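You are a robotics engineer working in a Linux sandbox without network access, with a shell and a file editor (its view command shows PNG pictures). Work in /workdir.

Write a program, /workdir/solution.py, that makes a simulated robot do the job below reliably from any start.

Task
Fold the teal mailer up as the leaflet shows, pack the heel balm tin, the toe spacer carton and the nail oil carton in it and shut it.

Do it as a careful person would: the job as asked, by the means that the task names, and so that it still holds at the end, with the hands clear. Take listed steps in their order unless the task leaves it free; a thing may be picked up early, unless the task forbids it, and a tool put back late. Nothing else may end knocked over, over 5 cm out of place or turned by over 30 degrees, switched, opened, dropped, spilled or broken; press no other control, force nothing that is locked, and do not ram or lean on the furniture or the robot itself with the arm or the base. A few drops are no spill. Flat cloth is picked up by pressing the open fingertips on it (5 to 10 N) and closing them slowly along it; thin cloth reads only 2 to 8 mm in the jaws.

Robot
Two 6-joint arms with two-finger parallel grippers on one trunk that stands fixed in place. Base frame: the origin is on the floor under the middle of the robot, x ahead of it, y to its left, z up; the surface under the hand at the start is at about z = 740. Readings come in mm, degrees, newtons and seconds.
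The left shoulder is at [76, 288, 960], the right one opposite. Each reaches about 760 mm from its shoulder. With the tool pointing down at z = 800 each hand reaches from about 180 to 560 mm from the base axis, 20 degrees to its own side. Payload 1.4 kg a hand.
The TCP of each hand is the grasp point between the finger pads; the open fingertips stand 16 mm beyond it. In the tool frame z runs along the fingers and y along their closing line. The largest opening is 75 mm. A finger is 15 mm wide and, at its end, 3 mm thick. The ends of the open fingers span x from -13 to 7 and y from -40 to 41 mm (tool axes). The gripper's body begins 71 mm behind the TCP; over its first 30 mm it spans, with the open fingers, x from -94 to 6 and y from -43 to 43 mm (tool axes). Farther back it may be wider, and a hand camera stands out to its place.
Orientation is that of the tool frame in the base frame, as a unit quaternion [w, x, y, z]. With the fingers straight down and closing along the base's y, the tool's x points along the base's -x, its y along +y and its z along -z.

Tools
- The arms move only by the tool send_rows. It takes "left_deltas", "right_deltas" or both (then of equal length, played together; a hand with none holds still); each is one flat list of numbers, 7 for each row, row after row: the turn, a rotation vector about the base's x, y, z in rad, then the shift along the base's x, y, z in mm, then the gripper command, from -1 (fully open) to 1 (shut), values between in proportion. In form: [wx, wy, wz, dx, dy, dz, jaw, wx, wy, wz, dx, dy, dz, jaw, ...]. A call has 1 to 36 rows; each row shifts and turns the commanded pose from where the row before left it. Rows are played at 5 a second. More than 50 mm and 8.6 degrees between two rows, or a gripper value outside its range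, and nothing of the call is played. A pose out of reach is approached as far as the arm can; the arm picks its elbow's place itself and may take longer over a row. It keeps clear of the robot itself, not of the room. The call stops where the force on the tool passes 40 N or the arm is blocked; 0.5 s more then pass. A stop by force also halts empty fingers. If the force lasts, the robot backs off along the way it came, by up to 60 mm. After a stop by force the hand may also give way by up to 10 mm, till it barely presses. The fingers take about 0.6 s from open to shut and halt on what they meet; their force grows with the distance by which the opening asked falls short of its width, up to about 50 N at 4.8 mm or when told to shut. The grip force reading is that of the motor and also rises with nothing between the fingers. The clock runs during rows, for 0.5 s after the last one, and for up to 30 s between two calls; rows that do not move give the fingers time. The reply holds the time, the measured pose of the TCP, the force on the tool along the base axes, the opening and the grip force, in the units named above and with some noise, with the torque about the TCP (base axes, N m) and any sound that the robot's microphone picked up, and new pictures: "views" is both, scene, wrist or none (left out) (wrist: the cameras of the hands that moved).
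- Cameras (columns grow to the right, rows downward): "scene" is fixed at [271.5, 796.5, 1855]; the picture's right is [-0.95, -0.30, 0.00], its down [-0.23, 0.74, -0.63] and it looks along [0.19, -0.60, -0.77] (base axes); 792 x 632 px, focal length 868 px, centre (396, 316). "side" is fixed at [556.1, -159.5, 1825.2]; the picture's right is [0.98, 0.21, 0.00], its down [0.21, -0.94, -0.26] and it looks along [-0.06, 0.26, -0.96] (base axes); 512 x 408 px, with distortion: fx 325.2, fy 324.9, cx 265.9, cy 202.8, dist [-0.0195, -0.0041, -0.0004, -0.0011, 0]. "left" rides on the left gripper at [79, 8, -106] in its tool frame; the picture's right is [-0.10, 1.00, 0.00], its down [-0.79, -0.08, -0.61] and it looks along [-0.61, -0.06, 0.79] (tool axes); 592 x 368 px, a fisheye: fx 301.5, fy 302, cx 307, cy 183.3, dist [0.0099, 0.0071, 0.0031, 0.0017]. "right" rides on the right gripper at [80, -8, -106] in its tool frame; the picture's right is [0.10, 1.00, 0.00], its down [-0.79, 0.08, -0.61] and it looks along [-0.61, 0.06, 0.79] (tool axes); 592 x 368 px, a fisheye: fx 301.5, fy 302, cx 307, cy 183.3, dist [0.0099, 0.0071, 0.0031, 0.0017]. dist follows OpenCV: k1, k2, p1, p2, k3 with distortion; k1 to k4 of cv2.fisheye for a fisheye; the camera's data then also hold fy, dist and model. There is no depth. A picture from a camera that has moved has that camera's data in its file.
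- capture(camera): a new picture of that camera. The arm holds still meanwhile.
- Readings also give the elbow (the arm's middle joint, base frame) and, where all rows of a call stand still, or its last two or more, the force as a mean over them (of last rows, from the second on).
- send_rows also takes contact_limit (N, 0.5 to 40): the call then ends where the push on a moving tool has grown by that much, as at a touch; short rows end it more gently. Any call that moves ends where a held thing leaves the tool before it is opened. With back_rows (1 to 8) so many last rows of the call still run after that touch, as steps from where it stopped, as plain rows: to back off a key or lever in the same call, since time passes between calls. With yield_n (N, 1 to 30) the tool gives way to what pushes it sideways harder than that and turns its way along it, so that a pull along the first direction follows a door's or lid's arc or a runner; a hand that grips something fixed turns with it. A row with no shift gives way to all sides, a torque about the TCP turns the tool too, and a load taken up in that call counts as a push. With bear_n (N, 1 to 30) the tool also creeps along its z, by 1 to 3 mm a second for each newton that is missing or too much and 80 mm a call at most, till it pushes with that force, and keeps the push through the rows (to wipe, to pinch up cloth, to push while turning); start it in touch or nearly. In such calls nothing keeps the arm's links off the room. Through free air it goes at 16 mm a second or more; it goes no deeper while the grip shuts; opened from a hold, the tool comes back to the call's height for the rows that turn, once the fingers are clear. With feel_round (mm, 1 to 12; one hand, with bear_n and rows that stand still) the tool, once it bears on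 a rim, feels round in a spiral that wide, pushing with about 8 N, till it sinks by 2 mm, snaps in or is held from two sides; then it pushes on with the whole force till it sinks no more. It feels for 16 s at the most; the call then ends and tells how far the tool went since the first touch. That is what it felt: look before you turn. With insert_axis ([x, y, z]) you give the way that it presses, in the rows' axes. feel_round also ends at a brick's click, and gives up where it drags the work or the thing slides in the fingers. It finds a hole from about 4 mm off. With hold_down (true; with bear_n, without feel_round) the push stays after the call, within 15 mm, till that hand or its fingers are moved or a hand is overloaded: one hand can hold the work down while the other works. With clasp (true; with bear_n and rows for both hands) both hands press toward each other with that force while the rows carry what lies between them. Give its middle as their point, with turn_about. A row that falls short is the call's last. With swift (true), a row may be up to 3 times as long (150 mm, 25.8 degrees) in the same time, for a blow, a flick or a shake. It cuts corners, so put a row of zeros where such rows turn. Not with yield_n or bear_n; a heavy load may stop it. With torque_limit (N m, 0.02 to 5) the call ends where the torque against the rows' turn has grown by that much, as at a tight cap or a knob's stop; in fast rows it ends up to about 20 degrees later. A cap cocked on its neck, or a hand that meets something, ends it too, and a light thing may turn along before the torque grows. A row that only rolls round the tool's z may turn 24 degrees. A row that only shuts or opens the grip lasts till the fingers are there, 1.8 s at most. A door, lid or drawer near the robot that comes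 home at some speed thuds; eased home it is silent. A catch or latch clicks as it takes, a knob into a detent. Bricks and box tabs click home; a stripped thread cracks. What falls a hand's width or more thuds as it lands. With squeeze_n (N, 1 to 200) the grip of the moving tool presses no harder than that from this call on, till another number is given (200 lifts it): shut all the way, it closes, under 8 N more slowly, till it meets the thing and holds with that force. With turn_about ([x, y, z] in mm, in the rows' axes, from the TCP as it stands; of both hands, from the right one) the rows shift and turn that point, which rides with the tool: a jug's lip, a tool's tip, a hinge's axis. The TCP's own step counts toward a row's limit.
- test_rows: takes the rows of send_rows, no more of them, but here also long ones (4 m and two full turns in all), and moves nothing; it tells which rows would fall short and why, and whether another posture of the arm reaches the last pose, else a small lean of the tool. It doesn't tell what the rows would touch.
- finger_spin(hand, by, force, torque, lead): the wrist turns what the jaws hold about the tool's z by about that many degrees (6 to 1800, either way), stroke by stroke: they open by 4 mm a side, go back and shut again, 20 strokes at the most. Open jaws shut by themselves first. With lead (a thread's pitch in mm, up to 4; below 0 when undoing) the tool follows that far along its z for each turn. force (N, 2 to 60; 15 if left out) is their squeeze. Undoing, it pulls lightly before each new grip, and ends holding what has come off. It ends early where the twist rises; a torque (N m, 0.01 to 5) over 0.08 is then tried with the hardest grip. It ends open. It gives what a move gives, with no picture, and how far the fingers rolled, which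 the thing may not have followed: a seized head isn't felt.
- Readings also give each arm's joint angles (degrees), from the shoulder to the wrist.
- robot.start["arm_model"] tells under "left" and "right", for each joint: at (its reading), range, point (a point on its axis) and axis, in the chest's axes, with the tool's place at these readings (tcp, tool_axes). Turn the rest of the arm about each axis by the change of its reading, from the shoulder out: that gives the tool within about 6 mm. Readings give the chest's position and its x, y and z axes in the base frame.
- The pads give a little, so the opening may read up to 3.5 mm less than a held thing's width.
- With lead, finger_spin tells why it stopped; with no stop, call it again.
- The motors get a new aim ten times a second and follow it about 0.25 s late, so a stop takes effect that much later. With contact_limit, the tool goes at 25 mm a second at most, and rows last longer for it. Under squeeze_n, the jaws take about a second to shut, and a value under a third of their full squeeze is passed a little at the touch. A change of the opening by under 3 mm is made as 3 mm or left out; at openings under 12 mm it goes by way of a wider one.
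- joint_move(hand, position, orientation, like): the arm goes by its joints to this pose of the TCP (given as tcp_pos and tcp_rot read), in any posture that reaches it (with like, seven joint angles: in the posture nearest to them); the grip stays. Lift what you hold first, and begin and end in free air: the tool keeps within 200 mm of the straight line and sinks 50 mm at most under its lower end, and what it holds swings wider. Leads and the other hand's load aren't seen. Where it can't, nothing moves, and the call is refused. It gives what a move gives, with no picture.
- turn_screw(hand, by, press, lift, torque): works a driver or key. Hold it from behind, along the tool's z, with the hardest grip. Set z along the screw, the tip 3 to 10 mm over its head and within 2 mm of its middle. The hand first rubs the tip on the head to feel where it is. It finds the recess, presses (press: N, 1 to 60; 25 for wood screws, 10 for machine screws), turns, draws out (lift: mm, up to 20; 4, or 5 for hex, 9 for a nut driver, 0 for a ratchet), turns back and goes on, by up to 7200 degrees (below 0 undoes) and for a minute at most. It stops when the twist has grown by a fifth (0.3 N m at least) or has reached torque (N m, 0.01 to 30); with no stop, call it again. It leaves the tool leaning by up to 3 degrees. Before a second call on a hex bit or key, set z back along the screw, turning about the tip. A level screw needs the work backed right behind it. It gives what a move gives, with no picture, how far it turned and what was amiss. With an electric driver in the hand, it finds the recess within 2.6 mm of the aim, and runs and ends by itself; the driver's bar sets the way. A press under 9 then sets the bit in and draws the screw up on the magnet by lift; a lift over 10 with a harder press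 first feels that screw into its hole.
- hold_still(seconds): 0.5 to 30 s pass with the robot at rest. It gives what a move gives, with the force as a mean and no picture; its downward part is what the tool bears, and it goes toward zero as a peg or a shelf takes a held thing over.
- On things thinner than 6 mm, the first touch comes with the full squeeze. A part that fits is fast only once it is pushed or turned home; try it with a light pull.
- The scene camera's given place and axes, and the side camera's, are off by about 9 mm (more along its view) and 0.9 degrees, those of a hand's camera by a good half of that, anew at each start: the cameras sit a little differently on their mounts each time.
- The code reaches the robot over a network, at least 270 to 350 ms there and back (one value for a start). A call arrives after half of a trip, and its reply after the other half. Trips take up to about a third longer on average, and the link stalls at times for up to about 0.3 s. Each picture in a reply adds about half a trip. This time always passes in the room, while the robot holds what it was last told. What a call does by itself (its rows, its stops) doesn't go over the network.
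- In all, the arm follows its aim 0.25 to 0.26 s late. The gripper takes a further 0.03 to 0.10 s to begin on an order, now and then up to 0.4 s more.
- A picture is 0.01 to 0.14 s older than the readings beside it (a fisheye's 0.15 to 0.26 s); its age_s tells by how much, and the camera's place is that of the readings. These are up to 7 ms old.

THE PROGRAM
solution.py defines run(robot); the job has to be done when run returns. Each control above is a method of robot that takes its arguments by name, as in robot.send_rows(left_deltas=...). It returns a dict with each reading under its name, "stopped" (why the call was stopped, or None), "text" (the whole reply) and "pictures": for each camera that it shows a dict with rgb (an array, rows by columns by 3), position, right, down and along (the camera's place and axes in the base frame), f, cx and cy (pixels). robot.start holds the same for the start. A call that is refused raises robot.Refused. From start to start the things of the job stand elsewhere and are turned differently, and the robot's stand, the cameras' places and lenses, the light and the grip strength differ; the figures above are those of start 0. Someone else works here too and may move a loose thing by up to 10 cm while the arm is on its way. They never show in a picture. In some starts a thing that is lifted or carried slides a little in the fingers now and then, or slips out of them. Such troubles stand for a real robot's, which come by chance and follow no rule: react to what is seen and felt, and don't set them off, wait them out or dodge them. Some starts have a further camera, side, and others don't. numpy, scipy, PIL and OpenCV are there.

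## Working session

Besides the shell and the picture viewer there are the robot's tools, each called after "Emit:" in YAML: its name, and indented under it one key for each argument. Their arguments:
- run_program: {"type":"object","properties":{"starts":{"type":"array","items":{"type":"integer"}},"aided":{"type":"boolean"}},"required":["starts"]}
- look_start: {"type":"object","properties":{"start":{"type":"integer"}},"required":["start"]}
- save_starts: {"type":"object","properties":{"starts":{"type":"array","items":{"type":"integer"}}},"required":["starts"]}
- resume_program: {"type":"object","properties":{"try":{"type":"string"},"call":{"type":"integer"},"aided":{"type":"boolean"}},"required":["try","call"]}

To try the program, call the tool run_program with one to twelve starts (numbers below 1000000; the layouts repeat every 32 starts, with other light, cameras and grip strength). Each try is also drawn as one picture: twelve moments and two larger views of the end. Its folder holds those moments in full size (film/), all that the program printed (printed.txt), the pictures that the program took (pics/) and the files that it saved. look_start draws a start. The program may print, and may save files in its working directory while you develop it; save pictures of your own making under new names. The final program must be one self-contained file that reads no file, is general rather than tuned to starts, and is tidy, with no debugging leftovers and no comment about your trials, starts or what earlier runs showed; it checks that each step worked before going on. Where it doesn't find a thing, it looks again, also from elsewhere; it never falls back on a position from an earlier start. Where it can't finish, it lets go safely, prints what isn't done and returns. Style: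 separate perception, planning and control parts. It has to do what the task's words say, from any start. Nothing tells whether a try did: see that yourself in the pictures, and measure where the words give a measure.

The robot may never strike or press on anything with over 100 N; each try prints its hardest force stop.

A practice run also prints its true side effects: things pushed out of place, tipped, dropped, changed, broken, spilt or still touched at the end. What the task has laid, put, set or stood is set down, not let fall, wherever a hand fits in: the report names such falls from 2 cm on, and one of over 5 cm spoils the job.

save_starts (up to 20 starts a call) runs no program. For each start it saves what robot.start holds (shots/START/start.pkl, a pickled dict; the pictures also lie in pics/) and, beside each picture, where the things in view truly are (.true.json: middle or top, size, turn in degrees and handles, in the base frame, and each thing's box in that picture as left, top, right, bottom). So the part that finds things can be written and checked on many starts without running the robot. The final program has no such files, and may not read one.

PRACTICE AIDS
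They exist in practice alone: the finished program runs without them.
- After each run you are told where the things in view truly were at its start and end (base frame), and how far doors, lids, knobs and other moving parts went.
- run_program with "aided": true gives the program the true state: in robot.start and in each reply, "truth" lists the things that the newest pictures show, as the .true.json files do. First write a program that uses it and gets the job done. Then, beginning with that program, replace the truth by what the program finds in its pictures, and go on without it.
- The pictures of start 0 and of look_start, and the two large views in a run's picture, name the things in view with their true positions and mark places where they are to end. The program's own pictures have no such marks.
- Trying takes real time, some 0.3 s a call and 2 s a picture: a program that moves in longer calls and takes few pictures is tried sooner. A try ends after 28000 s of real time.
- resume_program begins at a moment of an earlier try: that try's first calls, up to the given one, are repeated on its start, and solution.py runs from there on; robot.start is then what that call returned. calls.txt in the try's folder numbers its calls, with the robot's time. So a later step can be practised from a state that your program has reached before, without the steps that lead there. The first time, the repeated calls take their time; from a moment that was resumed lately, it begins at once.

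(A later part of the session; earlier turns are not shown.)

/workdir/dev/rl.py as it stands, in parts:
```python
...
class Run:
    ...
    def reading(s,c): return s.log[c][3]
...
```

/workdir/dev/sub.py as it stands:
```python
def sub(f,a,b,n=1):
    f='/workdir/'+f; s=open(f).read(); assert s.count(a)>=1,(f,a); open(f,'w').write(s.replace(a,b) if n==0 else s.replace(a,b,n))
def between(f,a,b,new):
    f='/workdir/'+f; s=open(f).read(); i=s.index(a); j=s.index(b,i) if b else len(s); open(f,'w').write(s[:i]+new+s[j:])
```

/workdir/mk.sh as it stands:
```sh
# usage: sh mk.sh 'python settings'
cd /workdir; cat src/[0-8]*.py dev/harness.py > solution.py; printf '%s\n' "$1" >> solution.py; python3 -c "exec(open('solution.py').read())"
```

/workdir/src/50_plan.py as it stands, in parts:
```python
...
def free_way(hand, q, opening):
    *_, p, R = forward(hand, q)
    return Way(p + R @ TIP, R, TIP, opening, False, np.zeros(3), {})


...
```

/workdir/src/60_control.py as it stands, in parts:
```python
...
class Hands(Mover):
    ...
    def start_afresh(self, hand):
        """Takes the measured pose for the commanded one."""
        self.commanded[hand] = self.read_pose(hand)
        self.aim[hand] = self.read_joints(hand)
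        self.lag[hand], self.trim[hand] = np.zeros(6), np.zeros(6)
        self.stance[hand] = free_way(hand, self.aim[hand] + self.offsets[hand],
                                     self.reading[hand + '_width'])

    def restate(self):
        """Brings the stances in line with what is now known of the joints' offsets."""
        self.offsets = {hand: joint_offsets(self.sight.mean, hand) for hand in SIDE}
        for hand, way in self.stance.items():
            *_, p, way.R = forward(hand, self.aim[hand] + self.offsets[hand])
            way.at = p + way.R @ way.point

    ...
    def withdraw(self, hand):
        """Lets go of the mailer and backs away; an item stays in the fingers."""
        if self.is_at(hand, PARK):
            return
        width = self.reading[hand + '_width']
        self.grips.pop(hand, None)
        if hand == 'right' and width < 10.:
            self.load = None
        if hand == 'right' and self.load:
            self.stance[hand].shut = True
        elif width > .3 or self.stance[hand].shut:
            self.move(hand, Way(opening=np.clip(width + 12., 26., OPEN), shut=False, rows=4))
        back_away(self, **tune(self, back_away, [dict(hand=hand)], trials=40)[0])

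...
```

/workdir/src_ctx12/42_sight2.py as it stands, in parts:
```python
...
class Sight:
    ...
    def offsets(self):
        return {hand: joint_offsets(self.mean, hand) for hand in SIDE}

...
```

```bash
cd /workdir && python3 - <<'E'
exec(open('dev/sub.py').read())
f='src/60_control.py'
between(f,"        self.stance[hand] = free_way(hand, self.aim[hand] + self.offsets[hand],","\n    def restate",'''        self.stance[hand] = free_way(hand, self.aim[hand] + self.offsets[hand], self.reading[hand + '_width'])
        self.stance[hand].shut = self.carries(hand)

    def carries(self, hand):
        return hand == 'right' and self.load is not None
''')
sub(f,'''        if hand == 'right' and self.load:
            self.stance[hand].shut = True
        elif width > .3 or self.stance[hand].shut:''','''        if not self.carries(hand) and (width > .3 or self.stance[hand].shut):''')
E
(python3 dev/dry.py 14 26 21 > /tmp/d1.txt 2>&1 &  python3 dev/dry.py 25 28 31 > /tmp/d2.txt 2>&1; wait); cut -c1-200 /tmp/d1.txt /tmp/d2.txt; sh mk.sh "MAXTRY=8"
```

```text
  14 pry_up Ltrunk=-6@3/15 REFUSED at [333 173 -14]
14 ok [] 22s robot 586s calls 192 pics 148 [385 173 -14] [415 120  89] [390 150   0] [380  70   0] [400  85   3]
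26 ok [] 17s robot 573s calls 187 pics 143 [415 120  89] [370 130  -3] [380  70   0] [400  85   3]
21 ok [] 18s robot 573s calls 187 pics 143 [415 140  89] [360 190  -9] [380  90   0] [400  85   3]
25 ok [] 17s robot 566s calls 187 pics 143 [415 120  89] [380 170   0] [380  70   0] [400  85   3]
28 ok [] 19s robot 579s calls 187 pics 143 [415 120  89] [380 210   0] [380  70   0] [400  85   3]
31 ok [] 16s robot 573s calls 187 pics 143 [415 120  89] [380 170   0] [380  70   0] [400  85   3]
```

Emit:
run_program:
  starts: [10,11,12,13,14,15,19,21,23,24,25,26]
  aided: true

```text
start 10: the program ran to its end; ended at 797 s after 358 calls; force stops 0; side effects: none; picture: runs/062_start10/film.png
truly, at the start (base frame, mm): teal mailer middle [372.0, 156.0, 741.0], turned -103.0 degrees; heel balm tin middle [511.0, -99.0, 756.0], turned 154.0 degrees; teal mailer inside top [375.0, 155.0, 743.0], turned -103.0 degrees; toe spacer carton middle [482.0, -175.0, 756.0], turned 159.0 degrees; nail oil carton middle [456.0, -245.0, 757.0], turned 164.0 degrees; teal mailer right front ear middle [254.0, 52.0, 741.0], turned to -0.0 degrees (shut 90.0, open 0.0); teal mailer front wall middle [281.0, 176.0, 741.0], turned to 0.0 degrees (shut 90.0, open 0.0); teal mailer right outer wall middle [342.0, 24.0, 741.0], turned to 0.0 degrees (shut 90.0, open 0.0); teal mailer right wall top middle [334.0, -10.0, 741.0], turned to 0.0 degrees (shut 90.0, open 0.0); teal mailer right inner wall middle [326.0, -43.0, 741.0], turned to 0.0 degrees (shut 90.0, open 0.0); teal mailer right back ear middle [433.0, 11.0, 741.0], turned to 0.0 degrees (shut 90.0, open 0.0); teal mailer back wall middle [462.0, 135.0, 741.0], turned to -0.0 degrees (shut 90.0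, open 0.0); teal mailer left front ear middle [310.0, 300.0, 741.0], turned to -0.0 degrees (shut 90.0, open 0.0); teal mailer left outer wall middle [401.0, 288.0, 741.0], turned to 0.0 degrees (shut 90.0, open 0.0); teal mailer left wall top middle [409.0, 322.0, 741.0], turned to 0.0 degrees (shut 90.0, open 0.0); teal mailer right lid wing middle [527.0, 2.0, 741.0], turned to 0.0 degrees (shut 90.0, open 0.0)
truly, at the end (base frame, mm): teal mailer middle [385.0, 86.0, 741.0], turned -84.0 degrees; heel balm tin middle [381.0, 90.0, 752.0], turned 52.0 degrees; teal mailer inside top [389.0, 86.0, 743.0], turned -84.0 degrees; toe spacer carton middle [393.0, 32.0, 751.0], turned -175.0 degrees; nail oil carton middle [393.0, 145.0, 752.0], turned -172.0 degrees; teal mailer left wall top middle [374.0, 186.0, 805.0], turned to 90.3 degrees (shut 90.0, open 0.0); teal mailer left outer wall middle [374.0, 189.0, 773.0], turned to 89.6 degrees (shut 90.0, open 0.0); teal mailer left front ear middle [340.0, 182.0, 772.0], turned to 89.5 degrees (shut 90.0, open 0.0); teal mailer left lid wing middle [376.0, 177.0, 779.0], turned to 91.2 degrees (shut 90.0, open 0.0); teal mailer left inner wall middle [375.0, 182.0, 773.0], turned to 89.1 degrees (shut 90.0, open 0.0); teal mailer left back ear middle [408.0, 189.0, 771.0], turned to 89.6 degrees (shut 90.0, open 0.0); teal mailer lid middle [385.0, 86.0, 802.0], turned to 91.1 degrees (shut 90.0, open 0.0); order board middle [483.0, -172.0, 744.0], turned 159.0 degrees; teal mailer front wall middle [323.0, 80.0, 773.0], turned to 89.3 degrees (shut 90.0, open 0.0); teal mailer tuck flap middle [326.0, 80.0, 772.0], turned to 88.5 degrees (shut 90.0, open 0.0); teal mailer back wall middle [446.0, 92.0, 773.0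], turned to 91.1 degrees (shut 90.0, open 0.0)
truly, parts that move: teal mailer right front ear turns from 90 (shut) to 0 (open) degrees: -0 at the start, -13.6 to 163 on the way, 89.5 at the end; teal mailer front wall turns from 90 (shut) to 0 (open) degrees: 0 at the start, 0 to 144.4 on the way, 89.3 at the end; teal mailer right outer wall turns from 90 (shut) to 0 (open) degrees: 0 at the start, 0 to 90.4 on the way, 89.6 at the end; teal mailer right wall top turns from 90 (shut) to 0 (open) degrees: 0 at the start, 0 to 98.1 on the way, 89.3 at the end; teal mailer right inner wall turns from 90 (shut) to 0 (open) degrees: 0 at the start, 0 to 110.6 on the way, 90 at the end; teal mailer right back ear turns from 90 (shut) to 0 (open) degrees: 0 at the start, -58.3 to 158.2 on the way, 89.5 at the end; teal mailer back wall turns from 90 (shut) to 0 (open) degrees: -0 at the start, -0.1 to 157.7 on the way, 91.1 at the end; teal mailer left front ear turns from 90 (shut) to 0 (open) degrees: -0 at the start, -13.6 to 171.1 on the way, 89.5 at the end
UNDONE []
wall 21:38:40 22:05:21 calls 358 time 794.9 real 1600

start 11: the program ran to its end; ended at 792 s after 359 calls; force stops 0; side effects: none; picture: runs/062_start11/film.png
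truly, at the start (base frame, mm): teal mailer middle [403.0, -1.0, 741.0], turned -55.0 degrees; heel balm tin middle [325.0, -248.0, 756.0], turned -173.0 degrees; teal mailer inside top [406.0, 2.0, 743.0], turned -55.0 degrees; toe spacer carton middle [342.0, -327.0, 756.0], turned -168.0 degrees; nail oil carton middle [358.0, -401.0, 757.0], turned -163.0 degrees; teal mailer left front ear middle [255.0, 52.0, 741.0], turned to -0.0 degrees (shut 90.0, open 0.0); teal mailer front wall middle [327.0, -54.0, 741.0], turned to 0.0 degrees (shut 90.0, open 0.0); teal mailer left outer wall middle [326.0, 110.0, 741.0], turned to 0.0 degrees (shut 90.0, open 0.0); teal mailer left wall top middle [306.0, 139.0, 741.0], turned to 0.0 degrees (shut 90.0, open 0.0); teal mailer left inner wall middle [287.0, 167.0, 741.0], turned to 0.0 degrees (shut 90.0, open 0.0); order board middle [341.0, -324.0, 744.0], turned -168.0 degrees; teal mailer left back ear middle [406.0, 156.0, 741.0], turned to 0.0 degrees (shut 90.0, open 0.0); teal mailer back wall middle [480.0, 53.0, 741.0], turned to -0.0 degrees (shut 90.0, open 0.0); teal mailer right front ear middle [401.0, -158.0, 741.0], turned to -0.0 degrees (shut 90.0, open 0.0); teal mailer right outer wall middle [480.0, -111.0, 741.0], turned to 0.0 degrees (shut 90.0, open 0.0); teal mailer left lid wing middle [489.0, 200.0, 741.0], turned to 0.0 degrees (shut 90.0, open 0.0)
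truly, at the end (base frame, mm): teal mailer middle [390.0, 95.0, 741.0], turned -85.0 degrees; heel balm tin middle [381.0, 92.0, 752.0], turned -104.0 degrees; teal mailer inside top [394.0, 95.0, 743.0], turned -85.0 degrees; toe spacer carton middle [401.0, 34.0, 751.0], turned -174.0 degrees; nail oil carton middle [385.0, 148.0, 752.0], turned -172.0 degrees; order board middle [342.0, -325.0, 744.0], turned -168.0 degrees; teal mailer left wall top middle [381.0, 195.0, 805.0], turned to 89.7 degrees (shut 90.0, open 0.0); teal mailer left outer wall middle [381.0, 198.0, 773.0], turned to 89.6 degrees (shut 90.0, open 0.0); teal mailer left front ear middle [347.0, 191.0, 772.0], turned to 89.5 degrees (shut 90.0, open 0.0); teal mailer left lid wing middle [382.0, 186.0, 779.0], turned to 90.7 degrees (shut 90.0, open 0.0); teal mailer left inner wall middle [381.0, 191.0, 774.0], turned to 89.7 degrees (shut 90.0, open 0.0); teal mailer left back ear middle [414.0, 197.0, 771.0], turned to 89.6 degrees (shut 90.0, open 0.0); teal mailer lid middle [390.0, 95.0, 802.0], turned to 91.0 degrees (shut 90.0, open 0.0); teal mailer front wall middle [328.0, 89.0, 773.0], turned to 89.2 degrees (shut 90.0, open 0.0); teal mailer tuck flap middle [331.0, 90.0, 772.0], turned to 88.6 degrees (shut 90.0, open 0.0); teal mailer back wall middle [450.0, 100.0, 773.0], turned to 91.2 degrees (shut 90.0, open 0.0)
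truly, parts that move: teal mailer left front ear turns from 90 (shut) to 0 (open) degrees: -0 at the start, -13.9 to 165.5 on the way, 89.5 at the end; teal mailer front wall turns from 90 (shut) to 0 (open) degrees: 0 at the start, 0 to 144.5 on the way, 89.2 at the end; teal mailer left outer wall turns from 90 (shut) to 0 (open) degrees: 0 at the start, 0 to 90.4 on the way, 89.6 at the end; teal mailer left wall top turns from 90 (shut) to 0 (open) degrees: 0 at the start, 0 to 98.8 on the way, 89.7 at the end; teal mailer left inner wall turns from 90 (shut) to 0 (open) degrees: 0 at the start, 0 to 105.6 on the way, 89.7 at the end; teal mailer left back ear turns from 90 (shut) to 0 (open) degrees: 0 at the start, -75.8 to 158.2 on the way, 89.6 at the end; teal mailer back wall turns from 90 (shut) to 0 (open) degrees: -0 at the start, -0.1 to 162 on the way, 91.2 at the end; teal mailer right front ear turns from 90 (shut) to 0 (open) degrees: -0 at the start, -13.9 to 168 on the way, 89.5 at the end
UNDONE []
wall 21:37:24 22:03:46 calls 359 time 790.6 real 1582

start 12: the program ran to its end; ended at 935 s after 403 calls; force stops 0; side effects: none; picture: runs/062_start12/film.png
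truly, at the start (base frame, mm): teal mailer middle [432.0, 80.0, 741.0], turned -110.0 degrees; heel balm tin middle [512.0, -217.0, 756.0], turned 178.0 degrees; teal mailer inside top [436.0, 79.0, 743.0], turned -110.0 degrees; toe spacer carton middle [516.0, -298.0, 756.0], turned -177.0 degrees; nail oil carton middle [520.0, -373.0, 757.0], turned -172.0 degrees; teal mailer right front ear middle [303.0, -9.0, 741.0], turned to -0.0 degrees (shut 90.0, open 0.0); teal mailer front wall middle [345.0, 111.0, 741.0], turned to 0.0 degrees (shut 90.0, open 0.0); teal mailer right outer wall middle [387.0, -47.0, 741.0], turned to 0.0 degrees (shut 90.0, open 0.0); teal mailer right wall top middle [376.0, -80.0, 741.0], turned to 0.0 degrees (shut 90.0, open 0.0); teal mailer right inner wall middle [364.0, -112.0, 741.0], turned to 0.0 degrees (shut 90.0, open 0.0); teal mailer left front ear middle [388.0, 231.0, 741.0], turned to -0.0 degrees (shut 90.0, open 0.0); teal mailer right back ear middle [476.0, -71.0, 741.0], turned to 0.0 degrees (shut 90.0, open 0.0); teal mailer back wall middle [520.0, 49.0, 741.0], turned to -0.0 degrees (shut 90.0, open 0.0); teal mailer left outer wall middle [477.0, 207.0, 741.0], turned to 0.0 degrees (shut 90.0, open 0.0); teal mailer left wall top middle [489.0, 240.0, 741.0], turned to 0.0 degrees (shut 90.0, open 0.0); teal mailer left back ear middle [561.0, 169.0, 741.0], turned to 0.0 degrees (shut 90.0, open 0.0)
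truly, at the end (base frame, mm): teal mailer middle [369.0, 86.0, 741.0], turned -84.0 degrees; heel balm tin middle [371.0, 87.0, 752.0], turned -154.0 degrees; teal mailer inside top [373.0, 87.0, 743.0], turned -84.0 degrees; toe spacer carton middle [384.0, 31.0, 751.0], turned -173.0 degrees; nail oil carton middle [373.0, 142.0, 752.0], turned -173.0 degrees; teal mailer left wall top middle [358.0, 186.0, 805.0], turned to 89.1 degrees (shut 90.0, open 0.0); teal mailer left outer wall middle [358.0, 189.0, 773.0], turned to 89.6 degrees (shut 90.0, open 0.0); teal mailer left front ear middle [324.0, 182.0, 772.0], turned to 89.5 degrees (shut 90.0, open 0.0); teal mailer left lid wing middle [359.0, 177.0, 779.0], turned to 91.4 degrees (shut 90.0, open 0.0); teal mailer left inner wall middle [359.0, 182.0, 774.0], turned to 90.2 degrees (shut 90.0, open 0.0); teal mailer left back ear middle [392.0, 190.0, 771.0], turned to 89.6 degrees (shut 90.0, open 0.0); order board middle [516.0, -295.0, 744.0], turned -177.0 degrees; teal mailer lid middle [369.0, 87.0, 802.0], turned to 91.0 degrees (shut 90.0, open 0.0); teal mailer front wall middle [308.0, 80.0, 773.0], turned to 89.2 degrees (shut 90.0, open 0.0); teal mailer tuck flap middle [311.0, 80.0, 772.0], turned to 88.6 degrees (shut 90.0, open 0.0); teal mailer back wall middle [430.0, 93.0, 773.0], turned to 91.2 degrees (shut 90.0, open 0.0)
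truly, parts that move: teal mailer right front ear turns from 90 (shut) to 0 (open) degrees: -0 at the start, -13.5 to 168.1 on the way, 89.5 at the end; teal mailer front wall turns from 90 (shut) to 0 (open) degrees: 0 at the start, 0 to 144.4 on the way, 89.2 at the end; teal mailer right outer wall turns from 90 (shut) to 0 (open) degrees: 0 at the start, 0 to 90.4 on the way, 89.6 at the end; teal mailer right wall top turns from 90 (shut) to 0 (open) degrees: 0 at the start, 0 to 98.2 on the way, 88.5 at the end; teal mailer right inner wall turns from 90 (shut) to 0 (open) degrees: 0 at the start, 0 to 111.2 on the way, 90.8 at the end; teal mailer left front ear turns from 90 (shut) to 0 (open) degrees: -0 at the start, -13.5 to 169.8 on the way, 89.5 at the end; teal mailer right back ear turns from 90 (shut) to 0 (open) degrees: 0 at the start, -48.8 to 153.8 on the way, 89.5 at the end; teal mailer back wall turns from 90 (shut) to 0 (open) degrees: -0 at the start, -0 to 154.2 on the way, 91.2 at the end
UNDONE []
wall 21:37:58 22:08:52 calls 403 time 933.4 real 1854

start 13: the program ran to its end; ended at 819 s after 382 calls; force stops 0; side effects: none; picture: runs/062_start13/film.png
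truly, at the start (base frame, mm): teal mailer middle [446.0, 69.0, 741.0], turned -108.0 degrees; heel balm tin middle [354.0, -211.0, 756.0], turned 172.0 degrees; teal mailer inside top [450.0, 68.0, 743.0], turned -108.0 degrees; toe spacer carton middle [351.0, -292.0, 756.0], turned 178.0 degrees; nail oil carton middle [347.0, -367.0, 757.0], turned -177.0 degrees; teal mailer right front ear middle [319.0, -23.0, 741.0], turned to -0.0 degrees (shut 90.0, open 0.0); teal mailer front wall middle [358.0, 99.0, 741.0], turned to 0.0 degrees (shut 90.0, open 0.0); teal mailer right outer wall middle [403.0, -59.0, 741.0], turned to 0.0 degrees (shut 90.0, open 0.0); teal mailer right wall top middle [392.0, -92.0, 741.0], turned to 0.0 degrees (shut 90.0, open 0.0); teal mailer right inner wall middle [381.0, -124.0, 741.0], turned to 0.0 degrees (shut 90.0, open 0.0); order board middle [351.0, -289.0, 744.0], turned 177.0 degrees; teal mailer left front ear middle [400.0, 219.0, 741.0], turned to -0.0 degrees (shut 90.0, open 0.0); teal mailer right back ear middle [493.0, -81.0, 741.0], turned to 0.0 degrees (shut 90.0, open 0.0); teal mailer back wall middle [534.0, 40.0, 741.0], turned to -0.0 degrees (shut 90.0, open 0.0); teal mailer left outer wall middle [489.0, 197.0, 741.0], turned to 0.0 degrees (shut 90.0, open 0.0); teal mailer left wall top middle [500.0, 230.0, 741.0], turned to 0.0 degrees (shut 90.0, open 0.0)
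truly, at the end (base frame, mm): teal mailer middle [392.0, 78.0, 741.0], turned -85.0 degrees; heel balm tin middle [391.0, 72.0, 752.0], turned -120.0 degrees; teal mailer inside top [396.0, 78.0, 743.0], turned -85.0 degrees; toe spacer carton middle [413.0, 17.0, 751.0], turned -176.0 degrees; nail oil carton middle [397.0, 131.0, 752.0], turned -176.0 degrees; teal mailer left wall top middle [384.0, 178.0, 805.0], turned to 86.3 degrees (shut 90.0, open 0.0); order board middle [346.0, -295.0, 744.0], turned 178.0 degrees; teal mailer left outer wall middle [383.0, 181.0, 773.0], turned to 89.6 degrees (shut 90.0, open 0.0); teal mailer left front ear middle [349.0, 175.0, 772.0], turned to 89.5 degrees (shut 90.0, open 0.0); teal mailer left lid wing middle [385.0, 170.0, 779.0], turned to 89.1 degrees (shut 90.0, open 0.0); teal mailer left inner wall middle [384.0, 174.0, 774.0], turned to 93.1 degrees (shut 90.0, open 0.0); teal mailer left back ear middle [417.0, 180.0, 771.0], turned to 89.6 degrees (shut 90.0, open 0.0); teal mailer lid middle [392.0, 78.0, 802.0], turned to 91.1 degrees (shut 90.0, open 0.0); teal mailer front wall middle [330.0, 73.0, 773.0], turned to 89.3 degrees (shut 90.0, open 0.0); teal mailer tuck flap middle [333.0, 73.0, 772.0], turned to 88.5 degrees (shut 90.0, open 0.0); teal mailer back wall middle [453.0, 83.0, 773.0], turned to 91.1 degrees (shut 90.0, open 0.0)
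truly, parts that move: teal mailer right front ear turns from 90 (shut) to 0 (open) degrees: -0 at the start, -13.2 to 167.2 on the way, 89.5 at the end; teal mailer front wall turns from 90 (shut) to 0 (open) degrees: 0 at the start, 0 to 144.2 on the way, 89.3 at the end; teal mailer right outer wall turns from 90 (shut) to 0 (open) degrees: 0 at the start, 0 to 90.3 on the way, 89.6 at the end; teal mailer right wall top turns from 90 (shut) to 0 (open) degrees: 0 at the start, 0 to 97.5 on the way, 87.6 at the end; teal mailer right inner wall turns from 90 (shut) to 0 (open) degrees: 0 at the start, 0 to 107.9 on the way, 91.7 at the end; teal mailer left front ear turns from 90 (shut) to 0 (open) degrees: -0 at the start, -13.2 to 167.4 on the way, 89.5 at the end; teal mailer right back ear turns from 90 (shut) to 0 (open) degrees: 0 at the start, -52.6 to 154 on the way, 89.5 at the end; teal mailer back wall turns from 90 (shut) to 0 (open) degrees: -0 at the start, -0.1 to 155.8 on the way, 91.1 at the end
UNDONE []
wall 21:37:58 22:05:29 calls 382 time 817.7 real 1651

start 14: the program ran to its end; ended at 999 s after 448 calls; force stops 0; side effects: none; picture: runs/062_start14/film.png
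truly, at the start (base frame, mm): teal mailer middle [333.0, 173.0, 741.0], turned -104.0 degrees; heel balm tin middle [294.0, -322.0, 756.0], turned -15.0 degrees; teal mailer inside top [337.0, 172.0, 743.0], turned -104.0 degrees; toe spacer carton middle [307.0, -242.0, 756.0], turned -9.0 degrees; nail oil carton middle [320.0, -168.0, 757.0], turned -4.0 degrees; order board middle [307.0, -245.0, 744.0], turned -9.0 degrees; teal mailer right front ear middle [214.0, 71.0, 741.0], turned to -0.0 degrees (shut 90.0, open 0.0); teal mailer right outer wall middle [301.0, 42.0, 741.0], turned to 0.0 degrees (shut 90.0, open 0.0); teal mailer right inner wall middle [285.0, -26.0, 741.0], turned to 0.0 degrees (shut 90.0, open 0.0); teal mailer right wall top middle [293.0, 8.0, 741.0], turned to 0.0 degrees (shut 90.0, open 0.0); teal mailer front wall middle [243.0, 195.0, 741.0], turned to 0.0 degrees (shut 90.0, open 0.0); teal mailer right back ear middle [392.0, 28.0, 741.0], turned to 0.0 degrees (shut 90.0, open 0.0); teal mailer back wall middle [424.0, 151.0, 741.0], turned to -0.0 degrees (shut 90.0, open 0.0); teal mailer right lid wing middle [486.0, 17.0, 741.0], turned to 0.0 degrees (shut 90.0, open 0.0); teal mailer left front ear middle [274.0, 318.0, 741.0], turned to -0.0 degrees (shut 90.0, open 0.0); teal mailer left outer wall middle [365.0, 304.0, 741.0], turned to 0.0 degrees (shut 90.0, open 0.0)
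truly, at the end (base frame, mm): teal mailer middle [388.0, 69.0, 741.0], turned -88.0 degrees; heel balm tin middle [423.0, 69.0, 752.0], turned -18.0 degrees; toe spacer carton middle [396.0, 13.0, 751.0], turned 5.0 degrees; nail oil carton middle [377.0, 121.0, 752.0], turned 1.0 degrees; teal mailer left wall top middle [384.0, 169.0, 805.0], turned to 88.1 degrees (shut 90.0, open 0.0); order board middle [307.0, -245.0, 744.0], turned -9.0 degrees; teal mailer left outer wall middle [384.0, 173.0, 773.0], turned to 89.6 degrees (shut 90.0, open 0.0); teal mailer left front ear middle [350.0, 168.0, 772.0], turned to 89.5 degrees (shut 90.0, open 0.0); teal mailer left lid wing middle [385.0, 161.0, 779.0], turned to 91.1 degrees (shut 90.0, open 0.0); teal mailer left inner wall middle [384.0, 166.0, 774.0], turned to 91.3 degrees (shut 90.0, open 0.0); teal mailer left back ear middle [417.0, 171.0, 771.0], turned to 89.6 degrees (shut 90.0, open 0.0); teal mailer lid middle [388.0, 69.0, 802.0], turned to 91.0 degrees (shut 90.0, open 0.0); teal mailer front wall middle [326.0, 67.0, 773.0], turned to 89.2 degrees (shut 90.0, open 0.0); teal mailer tuck flap middle [329.0, 67.0, 772.0], turned to 88.6 degrees (shut 90.0, open 0.0); teal mailer back wall middle [449.0, 72.0, 773.0], turned to 91.2 degrees (shut 90.0, open 0.0); teal mailer right wall top middle [392.0, -31.0, 805.0], turned to 89.1 degrees (shut 90.0, open 0.0)
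truly, parts that move: teal mailer right front ear turns from 90 (shut) to 0 (open) degrees: -0 at the start, -12.7 to 169.5 on the way, 89.5 at the end; teal mailer right outer wall turns from 90 (shut) to 0 (open) degrees: 0 at the start, 0 to 90.4 on the way, 89.6 at the end; teal mailer right inner wall turns from 90 (shut) to 0 (open) degrees: 0 at the start, 0 to 109.7 on the way, 90.3 at the end; teal mailer right wall top turns from 90 (shut) to 0 (open) degrees: 0 at the start, 0 to 96.6 on the way, 89.1 at the end; teal mailer front wall turns from 90 (shut) to 0 (open) degrees: 0 at the start, 0 to 143.9 on the way, 89.2 at the end; teal mailer right back ear turns from 90 (shut) to 0 (open) degrees: 0 at the start, -71.2 to 153.6 on the way, 89.5 at the end; teal mailer back wall turns from 90 (shut) to 0 (open) degrees: -0 at the start, -0 to 161.2 on the way, 91.2 at the end; teal mailer right lid wing turns from 90 (shut) to 0 (open) degrees: 0 at the start, 0 to 172 on the way, 90.3 at the end
UNDONE []
wall 21:37:24 22:10:11 calls 448 time 996.8 real 1967

start 15: the program ran to its end; ended at 843 s after 387 calls; force stops 0; side effects: none; picture: runs/062_start15/film.png
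truly, at the start (base frame, mm): teal mailer middle [435.0, 121.0, 741.0], turned -115.0 degrees; heel balm tin middle [565.0, -183.0, 756.0], turned 108.0 degrees; teal mailer inside top [439.0, 119.0, 743.0], turned -115.0 degrees; toe spacer carton middle [490.0, -215.0, 756.0], turned 113.0 degrees; nail oil carton middle [421.0, -244.0, 757.0], turned 118.0 degrees; teal mailer right front ear middle [299.0, 43.0, 741.0], turned to -0.0 degrees (shut 90.0, open 0.0); teal mailer front wall middle [351.0, 160.0, 741.0], turned to 0.0 degrees (shut 90.0, open 0.0); teal mailer right outer wall middle [379.0, -2.0, 741.0], turned to 0.0 degrees (shut 90.0, open 0.0); teal mailer right wall top middle [364.0, -34.0, 741.0], turned to 0.0 degrees (shut 90.0, open 0.0); teal mailer right inner wall middle [350.0, -65.0, 741.0], turned to 0.0 degrees (shut 90.0, open 0.0); teal mailer right back ear middle [465.0, -34.0, 741.0], turned to 0.0 degrees (shut 90.0, open 0.0); teal mailer back wall middle [520.0, 81.0, 741.0], turned to -0.0 degrees (shut 90.0, open 0.0); teal mailer left front ear middle [406.0, 275.0, 741.0], turned to -0.0 degrees (shut 90.0, open 0.0); teal mailer left outer wall middle [492.0, 243.0, 741.0], turned to 0.0 degrees (shut 90.0, open 0.0); teal mailer right lid wing middle [555.0, -62.0, 741.0], turned to 0.0 degrees (shut 90.0, open 0.0); teal mailer left wall top middle [507.0, 275.0, 741.0], turned to 0.0 degrees (shut 90.0, open 0.0)
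truly, at the end (base frame, mm): teal mailer middle [403.0, 60.0, 741.0], turned -89.0 degrees; heel balm tin middle [400.0, 61.0, 752.0], turned 69.0 degrees; toe spacer carton middle [411.0, 4.0, 751.0], turned -176.0 degrees; nail oil carton middle [411.0, 116.0, 752.0], turned -177.0 degrees; teal mailer left wall top middle [401.0, 161.0, 805.0], turned to 89.2 degrees (shut 90.0, open 0.0); teal mailer left front ear middle [366.0, 160.0, 772.0], turned to 89.5 degrees (shut 90.0, open 0.0); teal mailer left outer wall middle [401.0, 164.0, 773.0], turned to 89.6 degrees (shut 90.0, open 0.0); teal mailer left lid wing middle [401.0, 153.0, 779.0], turned to 89.5 degrees (shut 90.0, open 0.0); teal mailer left inner wall middle [401.0, 157.0, 774.0], turned to 90.2 degrees (shut 90.0, open 0.0); teal mailer left back ear middle [434.0, 161.0, 771.0], turned to 89.6 degrees (shut 90.0, open 0.0); order board middle [493.0, -214.0, 744.0], turned 113.0 degrees; teal mailer lid middle [404.0, 60.0, 802.0], turned to 91.1 degrees (shut 90.0, open 0.0); teal mailer right wall top middle [406.0, -40.0, 805.0], turned to 84.5 degrees (shut 90.0, open 0.0); teal mailer front wall middle [341.0, 59.0, 773.0], turned to 89.2 degrees (shut 90.0, open 0.0); teal mailer tuck flap middle [344.0, 59.0, 772.0], turned to 88.5 degrees (shut 90.0, open 0.0); teal mailer right front ear middle [371.0, -41.0, 772.0], turned to 89.5 degrees (shut 90.0, open 0.0)
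truly, parts that move: teal mailer right front ear turns from 90 (shut) to 0 (open) degrees: -0 at the start, -13.6 to 164.2 on the way, 89.5 at the end; teal mailer front wall turns from 90 (shut) to 0 (open) degrees: 0 at the start, 0 to 144.5 on the way, 89.2 at the end; teal mailer right outer wall turns from 90 (shut) to 0 (open) degrees: 0 at the start, 0 to 90.4 on the way, 89.6 at the end; teal mailer right wall top turns from 90 (shut) to 0 (open) degrees: 0 at the start, 0 to 97.8 on the way, 84.5 at the end; teal mailer right inner wall turns from 90 (shut) to 0 (open) degrees: 0 at the start, 0 to 111 on the way, 94.8 at the end; teal mailer right back ear turns from 90 (shut) to 0 (open) degrees: 0 at the start, -60.5 to 151.7 on the way, 89.5 at the end; teal mailer back wall turns from 90 (shut) to 0 (open) degrees: -0 at the start, -0 to 158.4 on the way, 91.1 at the end; teal mailer left front ear turns from 90 (shut) to 0 (open) degrees: -0 at the start, -13.5 to 167.4 on the way, 89.5 at the end
UNDONE []
wall 21:37:23 22:06:17 calls 387 time 841.3 real 1734

start 19: the program ran to its end; ended at 258 s after 104 calls; force stops 0; side effects: none; picture: runs/062_start19/film.png
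truly, at the start (base frame, mm): teal mailer middle [448.0, 123.0, 741.0], turned -87.0 degrees; heel balm tin middle [401.0, -197.0, 756.0], turned -155.0 degrees; teal mailer inside top [452.0, 123.0, 743.0], turned -87.0 degrees; toe spacer carton middle [442.0, -267.0, 756.0], turned -150.0 degrees; nail oil carton middle [479.0, -332.0, 757.0], turned -145.0 degrees; order board middle [440.0, -265.0, 744.0], turned -150.0 degrees; teal mailer front wall middle [356.0, 117.0, 741.0], turned to 0.0 degrees (shut 90.0, open 0.0); teal mailer right front ear middle [364.0, -10.0, 741.0], turned to -0.0 degrees (shut 90.0, open 0.0); teal mailer right inner wall middle [460.0, -81.0, 741.0], turned to 0.0 degrees (shut 90.0, open 0.0); teal mailer right wall top middle [458.0, -47.0, 741.0], turned to 0.0 degrees (shut 90.0, open 0.0); teal mailer right outer wall middle [456.0, -12.0, 741.0], turned to 0.0 degrees (shut 90.0, open 0.0); teal mailer left front ear middle [349.0, 244.0, 741.0], turned to -0.0 degrees (shut 90.0, open 0.0); teal mailer left outer wall middle [440.0, 257.0, 741.0], turned to 0.0 degrees (shut 90.0, open 0.0); teal mailer right back ear middle [547.0, 1.0, 741.0], turned to 0.0 degrees (shut 90.0, open 0.0); teal mailer back wall middle [541.0, 128.0, 741.0], turned to -0.0 degrees (shut 90.0, open 0.0); teal mailer left wall top middle [438.0, 292.0, 741.0], turned to 0.0 degrees (shut 90.0, open 0.0)
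truly, at the end (base frame, mm): teal mailer middle [403.0, 127.0, 742.0], turned -82.0 degrees; heel balm tin middle [401.0, -197.0, 756.0], turned -155.0 degrees; teal mailer inside top [407.0, 127.0, 743.0], turned -82.0 degrees; toe spacer carton middle [442.0, -267.0, 756.0], turned -150.0 degrees; nail oil carton middle [479.0, -332.0, 757.0], turned -145.0 degrees; teal mailer left inner wall middle [373.0, 328.0, 742.0], turned to -0.0 degrees (shut 90.0, open 0.0); teal mailer left wall top middle [378.0, 295.0, 742.0], turned to -0.0 degrees (shut 90.0, open 0.0); teal mailer left outer wall middle [383.0, 260.0, 742.0], turned to 0.0 degrees (shut 90.0, open 0.0); teal mailer left front ear middle [293.0, 239.0, 742.0], turned to 0.2 degrees (shut 90.0, open 0.0); order board middle [440.0, -265.0, 744.0], turned -150.0 degrees; teal mailer left back ear middle [475.0, 266.0, 742.0], turned to 0.0 degrees (shut 90.0, open 0.0); teal mailer front wall middle [311.0, 113.0, 742.0], turned to 0.0 degrees (shut 90.0, open 0.0); teal mailer left lid wing middle [569.0, 268.0, 742.0], turned to 0.0 degrees (shut 90.0, open 0.0); teal mailer back wall middle [495.0, 140.0, 742.0], turned to -0.0 degrees (shut 90.0, open 0.0); teal mailer right inner wall middle [433.0, -75.0, 742.0], turned to 0.0 degrees (shut 90.0, open 0.0); teal mailer lid middle [585.0, 154.0, 742.0], turned to 0.0 degrees (shut 90.0, open 0.0)
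truly, parts that move: teal mailer front wall turns from 90 (shut) to 0 (open) degrees: 0 at the start, 0 to 7.3 on the way, 0 at the end; teal mailer right front ear turns from 90 (shut) to 0 (open) degrees: -0 at the start, -0 to 0.2 on the way, 0.2 at the end; teal mailer right inner wall turns from 90 (shut) to 0 (open) degrees: 0 at the start, 0 to 0 on the way, 0 at the end; teal mailer right wall top turns from 90 (shut) to 0 (open) degrees: 0 at the start, 0 to 0 on the way, 0 at the end; teal mailer right outer wall turns from 90 (shut) to 0 (open) degrees: 0 at the start, 0 to 0.1 on the way, 0 at the end; teal mailer left front ear turns from 90 (shut) to 0 (open) degrees: -0 at the start, -0 to 0.2 on the way, 0.2 at the end; teal mailer left outer wall turns from 90 (shut) to 0 (open) degrees: 0 at the start, 0 to 0.1 on the way, 0 at the end; teal mailer right back ear turns from 90 (shut) to 0 (open) degrees: 0 at the start, 0 to 0 on the way, 0 at the end
stopped
wall 21:38:40 21:45:49 calls 104 time 255.9 real 429

start 21: the program ran to its end; ended at 805 s after 359 calls; force stops 0; side effects: none; picture: runs/062_start21/film.png
truly, at the start (base frame, mm): teal mailer middle [465.0, 249.0, 741.0], turned -66.0 degrees; heel balm tin middle [559.0, -85.0, 756.0], turned 98.0 degrees; teal mailer inside top [468.0, 250.0, 743.0], turned -66.0 degrees; toe spacer carton middle [480.0, -104.0, 756.0], turned 104.0 degrees; nail oil carton middle [407.0, -121.0, 757.0], turned 109.0 degrees; teal mailer front wall middle [380.0, 211.0, 741.0], turned to 0.0 degrees (shut 90.0, open 0.0); teal mailer left front ear middle [329.0, 328.0, 741.0], turned to -0.0 degrees (shut 90.0, open 0.0); teal mailer left outer wall middle [410.0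, 372.0, 741.0], turned to 0.0 degrees (shut 90.0, open 0.0); teal mailer right front ear middle [433.0, 95.0, 741.0], turned to -0.0 degrees (shut 90.0, open 0.0); teal mailer left wall top middle [396.0, 404.0, 741.0], turned to 0.0 degrees (shut 90.0, open 0.0); teal mailer left inner wall middle [382.0, 435.0, 741.0], turned to 0.0 degrees (shut 90.0, open 0.0); teal mailer right outer wall middle [520.0, 125.0, 741.0], turned to 0.0 degrees (shut 90.0, open 0.0); teal mailer back wall middle [550.0, 286.0, 741.0], turned to -0.0 degrees (shut 90.0, open 0.0); teal mailer left back ear middle [497.0, 402.0, 741.0], turned to 0.0 degrees (shut 90.0, open 0.0); teal mailer right wall top middle [534.0, 93.0, 741.0], turned to 0.0 degrees (shut 90.0, open 0.0); teal mailer right inner wall middle [548.0, 62.0, 741.0], turned to 0.0 degrees (shut 90.0, open 0.0)
truly, at the end (base frame, mm): teal mailer middle [402.0, 69.0, 741.0], turned -87.0 degrees; heel balm tin middle [406.0, 68.0, 752.0], turned 127.0 degrees; teal mailer inside top [406.0, 69.0, 743.0], turned -87.0 degrees; toe spacer carton middle [408.0, 13.0, 751.0], turned -2.0 degrees; nail oil carton middle [402.0, 118.0, 752.0], turned 3.0 degrees; teal mailer left wall top middle [398.0, 169.0, 805.0], turned to 89.3 degrees (shut 90.0, open 0.0); teal mailer left front ear middle [363.0, 167.0, 772.0], turned to 89.5 degrees (shut 90.0, open 0.0); teal mailer left outer wall middle [398.0, 172.0, 773.0], turned to 89.6 degrees (shut 90.0, open 0.0); teal mailer left lid wing middle [398.0, 161.0, 779.0], turned to 89.2 degrees (shut 90.0, open 0.0); teal mailer left inner wall middle [398.0, 165.0, 774.0], turned to 90.1 degrees (shut 90.0, open 0.0); teal mailer left back ear middle [431.0, 170.0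, 771.0], turned to 89.6 degrees (shut 90.0, open 0.0); teal mailer lid middle [402.0, 69.0, 802.0], turned to 91.0 degrees (shut 90.0, open 0.0); teal mailer front wall middle [340.0, 66.0, 773.0], turned to 89.2 degrees (shut 90.0, open 0.0); teal mailer tuck flap middle [343.0, 66.0, 772.0], turned to 88.6 degrees (shut 90.0, open 0.0); teal mailer back wall middle [463.0, 72.0, 773.0], turned to 91.2 degrees (shut 90.0, open 0.0); teal mailer right wall top middle [407.0, -31.0, 805.0], turned to 88.9 degrees (shut 90.0, open 0.0)
truly, parts that move: teal mailer front wall turns from 90 (shut) to 0 (open) degrees: 0 at the start, 0 to 144.2 on the way, 89.2 at the end; teal mailer left front ear turns from 90 (shut) to 0 (open) degrees: -0 at the start, -13.3 to 164.7 on the way, 89.5 at the end; teal mailer left outer wall turns from 90 (shut) to 0 (open) degrees: 0 at the start, 0 to 90.3 on the way, 89.6 at the end; teal mailer right front ear turns from 90 (shut) to 0 (open) degrees: -0 at the start, -13.3 to 171.8 on the way, 89.5 at the end; teal mailer left wall top turns from 90 (shut) to 0 (open) degrees: 0 at the start, 0 to 98.2 on the way, 89.3 at the end; teal mailer left inner wall turns from 90 (shut) to 0 (open) degrees: 0 at the start, 0 to 108.9 on the way, 90.1 at the end; teal mailer right outer wall turns from 90 (shut) to 0 (open) degrees: 0 at the start, 0 to 90.3 on the way, 89.6 at the end; teal mailer back wall turns from 90 (shut) to 0 (open) degrees: -0 at the start, -0 to 157.8 on the way, 91.2 at the end
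UNDONE []
wall 21:37:24 22:05:19 calls 359 time 803.3 real 1675

start 23: the program ran to its end; ended at 801 s after 372 calls; force stops 0; side effects: none; picture: runs/062_start23/film.png
truly, at the start (base frame, mm): teal mailer middle [405.0, 69.0, 741.0], turned -89.0 degrees; heel balm tin middle [460.0, -300.0, 756.0], turned -63.0 degrees; teal mailer inside top [409.0, 70.0, 743.0], turned -89.0 degrees; toe spacer carton middle [529.0, -258.0, 756.0], turned -58.0 degrees; nail oil carton middle [593.0, -218.0, 757.0], turned -53.0 degrees; teal mailer front wall middle [312.0, 69.0, 741.0], turned to 0.0 degrees (shut 90.0, open 0.0); teal mailer right front ear middle [314.0, -59.0, 741.0], turned to 0.0 degrees (shut 90.0, open 0.0); teal mailer left front ear middle [312.0, 196.0, 741.0], turned to 0.0 degrees (shut 90.0, open 0.0); teal mailer right outer wall middle [406.0, -65.0, 741.0], turned to 0.0 degrees (shut 90.0, open 0.0); teal mailer right wall top middle [406.0, -100.0, 741.0], turned to 0.0 degrees (shut 90.0, open 0.0); teal mailer left outer wall middle [403.0, 204.0, 741.0], turned to 0.0 degrees (shut 90.0, open 0.0); teal mailer right inner wall middle [407.0, -135.0, 741.0], turned to 0.0 degrees (shut 90.0, open 0.0); teal mailer back wall middle [498.0, 70.0, 741.0], turned to -0.0 degrees (shut 90.0, open 0.0); teal mailer left wall top middle [403.0, 239.0, 741.0], turned to 0.0 degrees (shut 90.0, open 0.0); teal mailer right back ear middle [498.0, -57.0, 741.0], turned to 0.0 degrees (shut 90.0, open 0.0); teal mailer left inner wall middle [403.0, 274.0, 741.0], turned to 0.0 degrees (shut 90.0, open 0.0)
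truly, at the end (base frame, mm): teal mailer middle [390.0, 84.0, 741.0], turned -86.0 degrees; heel balm tin middle [395.0, 82.0, 752.0], turned -51.0 degrees; teal mailer inside top [394.0, 84.0, 743.0], turned -86.0 degrees; toe spacer carton middle [403.0, 28.0, 751.0], turned 5.0 degrees; nail oil carton middle [394.0, 134.0, 752.0], turned 4.0 degrees; teal mailer left wall top middle [383.0, 184.0, 805.0], turned to 86.5 degrees (shut 90.0, open 0.0); teal mailer left outer wall middle [382.0, 187.0, 773.0], turned to 89.6 degrees (shut 90.0, open 0.0); teal mailer left front ear middle [348.0, 181.0, 772.0], turned to 89.5 degrees (shut 90.0, open 0.0); teal mailer left lid wing middle [383.0, 176.0, 779.0], turned to 89.9 degrees (shut 90.0, open 0.0); teal mailer left inner wall middle [383.0, 180.0, 774.0], turned to 92.9 degrees (shut 90.0, open 0.0); teal mailer left back ear middle [416.0, 186.0, 771.0], turned to 89.6 degrees (shut 90.0, open 0.0); order board middle [527.0, -259.0, 744.0], turned -58.0 degrees; teal mailer lid middle [390.0, 84.0, 802.0], turned to 91.0 degrees (shut 90.0, open 0.0); teal mailer front wall middle [328.0, 80.0, 773.0], turned to 89.2 degrees (shut 90.0, open 0.0); teal mailer tuck flap middle [331.0, 80.0, 772.0], turned to 88.6 degrees (shut 90.0, open 0.0); teal mailer back wall middle [451.0, 89.0, 773.0], turned to 91.2 degrees (shut 90.0, open 0.0)
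truly, parts that move: teal mailer front wall turns from 90 (shut) to 0 (open) degrees: 0 at the start, 0 to 144.4 on the way, 89.2 at the end; teal mailer right front ear turns from 90 (shut) to 0 (open) degrees: 0 at the start, -13.5 to 167.5 on the way, 89.5 at the end; teal mailer left front ear turns from 90 (shut) to 0 (open) degrees: 0 at the start, -13.5 to 167.4 on the way, 89.5 at the end; teal mailer right outer wall turns from 90 (shut) to 0 (open) degrees: 0 at the start, 0 to 90.4 on the way, 89.6 at the end; teal mailer right wall top turns from 90 (shut) to 0 (open) degrees: 0 at the start, 0 to 98.1 on the way, 88 at the end; teal mailer left outer wall turns from 90 (shut) to 0 (open) degrees: 0 at the start, -0.1 to 90.4 on the way, 89.6 at the end; teal mailer right inner wall turns from 90 (shut) to 0 (open) degrees: 0 at the start, 0 to 111 on the way, 91.3 at the end; teal mailer back wall turns from 90 (shut) to 0 (open) degrees: -0 at the start, -0.1 to 154.4 on the way, 91.2 at the end
UNDONE []
wall 21:38:40 22:05:38 calls 372 time 799.8 real 1618

start 24: the program ran to its end; ended at 241 s after 103 calls; force stops 1, the hardest at 40 N; side effects: none; picture: runs/062_start24/film.png
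truly, at the start (base frame, mm): teal mailer middle [436.0, 176.0, 741.0], turned -76.0 degrees; heel balm tin middle [658.0, -270.0, 756.0], turned 66.0 degrees; teal mailer inside top [440.0, 177.0, 743.0], turned -76.0 degrees; toe spacer carton middle [582.0, -244.0, 756.0], turned 71.0 degrees; nail oil carton middle [511.0, -220.0, 757.0], turned 76.0 degrees; teal mailer front wall middle [346.0, 154.0, 741.0], turned to 0.0 degrees (shut 90.0, open 0.0); teal mailer left front ear middle [316.0, 278.0, 741.0], turned to -0.0 degrees (shut 90.0, open 0.0); teal mailer right front ear middle [378.0, 31.0, 741.0], turned to -0.0 degrees (shut 90.0, open 0.0); teal mailer left outer wall middle [404.0, 307.0, 741.0], turned to 0.0 degrees (shut 90.0, open 0.0); teal mailer right outer wall middle [468.0, 45.0, 741.0], turned to 0.0 degrees (shut 90.0, open 0.0); teal mailer left wall top middle [395.0, 341.0, 741.0], turned to 0.0 degrees (shut 90.0, open 0.0); teal mailer right wall top middle [477.0, 11.0, 741.0], turned to 0.0 degrees (shut 90.0, open 0.0); teal mailer back wall middle [526.0, 199.0, 741.0], turned to -0.0 degrees (shut 90.0, open 0.0); teal mailer left inner wall middle [387.0, 375.0, 741.0], turned to 0.0 degrees (shut 90.0, open 0.0); teal mailer right inner wall middle [485.0, -22.0, 741.0], turned to 0.0 degrees (shut 90.0, open 0.0); teal mailer left back ear middle [495.0, 322.0, 741.0], turned to 0.0 degrees (shut 90.0, open 0.0)
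truly, at the end (base frame, mm): teal mailer middle [409.0, 175.0, 742.0], turned -74.0 degrees; heel balm tin middle [658.0, -270.0, 756.0], turned 66.0 degrees; teal mailer inside top [413.0, 176.0, 743.0], turned -74.0 degrees; toe spacer carton middle [582.0, -244.0, 756.0], turned 71.0 degrees; nail oil carton middle [511.0, -220.0, 757.0], turned 76.0 degrees; teal mailer left inner wall middle [353.0, 371.0, 742.0], turned to -0.0 degrees (shut 90.0, open 0.0); teal mailer left wall top middle [362.0, 339.0, 742.0], turned to -0.0 degrees (shut 90.0, open 0.0); teal mailer left front ear middle [288.0, 273.0, 753.0], turned to 0.3 degrees (shut 90.0, open 0.0); teal mailer left outer wall middle [372.0, 305.0, 742.0], turned to 0.0 degrees (shut 90.0, open 0.0); teal mailer left back ear middle [462.0, 323.0, 742.0], turned to 0.0 degrees (shut 90.0, open 0.0); teal mailer front wall middle [322.0, 150.0, 753.0], turned to 21.2 degrees (shut 90.0, open 0.0); teal mailer left lid wing middle [556.0, 338.0, 742.0], turned to 0.0 degrees (shut 90.0, open 0.0); teal mailer back wall middle [499.0, 201.0, 742.0], turned to -0.1 degrees (shut 90.0, open 0.0); order board middle [585.0, -245.0, 744.0], turned 71.0 degrees; teal mailer lid middle [587.0, 226.0, 742.0], turned to 0.0 degrees (shut 90.0, open 0.0); teal mailer right front ear middle [358.0, 28.0, 753.0], turned to 0.4 degrees (shut 90.0, open 0.0)
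truly, parts that move: teal mailer front wall turns from 90 (shut) to 0 (open) degrees: 0 at the start, 0 to 56.3 on the way, 21.2 at the end; teal mailer left front ear turns from 90 (shut) to 0 (open) degrees: -0 at the start, -0 to 0.3 on the way, 0.3 at the end; teal mailer right front ear turns from 90 (shut) to 0 (open) degrees: -0 at the start, -0 to 0.4 on the way, 0.4 at the end; teal mailer left outer wall turns from 90 (shut) to 0 (open) degrees: 0 at the start, 0 to 0 on the way, 0 at the end; teal mailer right outer wall turns from 90 (shut) to 0 (open) degrees: 0 at the start, 0 to 0.1 on the way, 0 at the end; teal mailer left wall top turns from 90 (shut) to 0 (open) degrees: 0 at the start, 0 to 0 on the way, -0 at the end; teal mailer right wall top turns from 90 (shut) to 0 (open) degrees: 0 at the start, 0 to 0 on the way, 0 at the end; teal mailer back wall turns from 90 (shut) to 0 (open) degrees: -0 at the start, -0.1 to -0 on the way, -0.1 at the end
fold up the front wall: the left arm was stopped: stopped in row 3 (left hand): the force on the tool passed its limit at 40 N (the readings are from after the stop); the commanded pose is now the measured one
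stopped
wall 21:37:57 21:44:47 calls 103 time 239.5 real 410

start 25: the program ran to its end; ended at 808 s after 370 calls; force stops 0; side effects: none; picture: runs/062_start25/film.png
truly, at the start (base frame, mm): teal mailer middle [460.0, 90.0, 741.0], turned -75.0 degrees; heel balm tin middle [347.0, -311.0, 756.0], turned -4.0 degrees; teal mailer inside top [464.0, 91.0, 743.0], turned -75.0 degrees; toe spacer carton middle [346.0, -230.0, 756.0], turned 1.0 degrees; nail oil carton middle [345.0, -155.0, 757.0], turned 6.0 degrees; order board middle [346.0, -233.0, 744.0], turned 1.0 degrees; teal mailer right front ear middle [405.0, -57.0, 741.0], turned to -0.0 degrees (shut 90.0, open 0.0); teal mailer front wall middle [370.0, 66.0, 741.0], turned to 0.0 degrees (shut 90.0, open 0.0); teal mailer left front ear middle [338.0, 189.0, 741.0], turned to -0.0 degrees (shut 90.0, open 0.0); teal mailer right inner wall middle [514.0, -107.0, 741.0], turned to 0.0 degrees (shut 90.0, open 0.0); teal mailer right wall top middle [505.0, -74.0, 741.0], turned to 0.0 degrees (shut 90.0, open 0.0); teal mailer right outer wall middle [495.0, -40.0, 741.0], turned to 0.0 degrees (shut 90.0, open 0.0); teal mailer left outer wall middle [424.0, 220.0, 741.0], turned to 0.0 degrees (shut 90.0, open 0.0); teal mailer left wall top middle [415.0, 254.0, 741.0], turned to 0.0 degrees (shut 90.0, open 0.0); teal mailer left inner wall middle [406.0, 287.0, 741.0], turned to 0.0 degrees (shut 90.0, open 0.0); teal mailer back wall middle [550.0, 115.0, 741.0], turned to -0.0 degrees (shut 90.0, open 0.0)
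truly, at the end (base frame, mm): teal mailer middle [377.0, 84.0, 741.0], turned -86.0 degrees; heel balm tin middle [377.0, 82.0, 752.0], turned -56.0 degrees; toe spacer carton middle [389.0, 23.0, 751.0], turned 6.0 degrees; nail oil carton middle [380.0, 138.0, 752.0], turned 4.0 degrees; teal mailer left wall top middle [370.0, 184.0, 805.0], turned to 90.4 degrees (shut 90.0, open 0.0); order board middle [346.0, -233.0, 744.0], turned 1.0 degrees; teal mailer left front ear middle [335.0, 181.0, 772.0], turned to 89.5 degrees (shut 90.0, open 0.0); teal mailer left outer wall middle [369.0, 187.0, 773.0], turned to 89.6 degrees (shut 90.0, open 0.0); teal mailer left lid wing middle [370.0, 175.0, 779.0], turned to 90.6 degrees (shut 90.0, open 0.0); teal mailer left inner wall middle [370.0, 180.0, 773.0], turned to 88.9 degrees (shut 90.0, open 0.0); teal mailer left back ear middle [403.0, 186.0, 771.0], turned to 89.6 degrees (shut 90.0, open 0.0); teal mailer lid middle [377.0, 84.0, 802.0], turned to 91.0 degrees (shut 90.0, open 0.0); teal mailer front wall middle [315.0, 80.0, 773.0], turned to 89.2 degrees (shut 90.0, open 0.0); teal mailer tuck flap middle [318.0, 80.0, 772.0], turned to 88.6 degrees (shut 90.0, open 0.0); teal mailer back wall middle [437.0, 88.0, 773.0], turned to 91.2 degrees (shut 90.0, open 0.0); teal mailer right wall top middle [384.0, -16.0, 805.0], turned to 88.9 degrees (shut 90.0, open 0.0)
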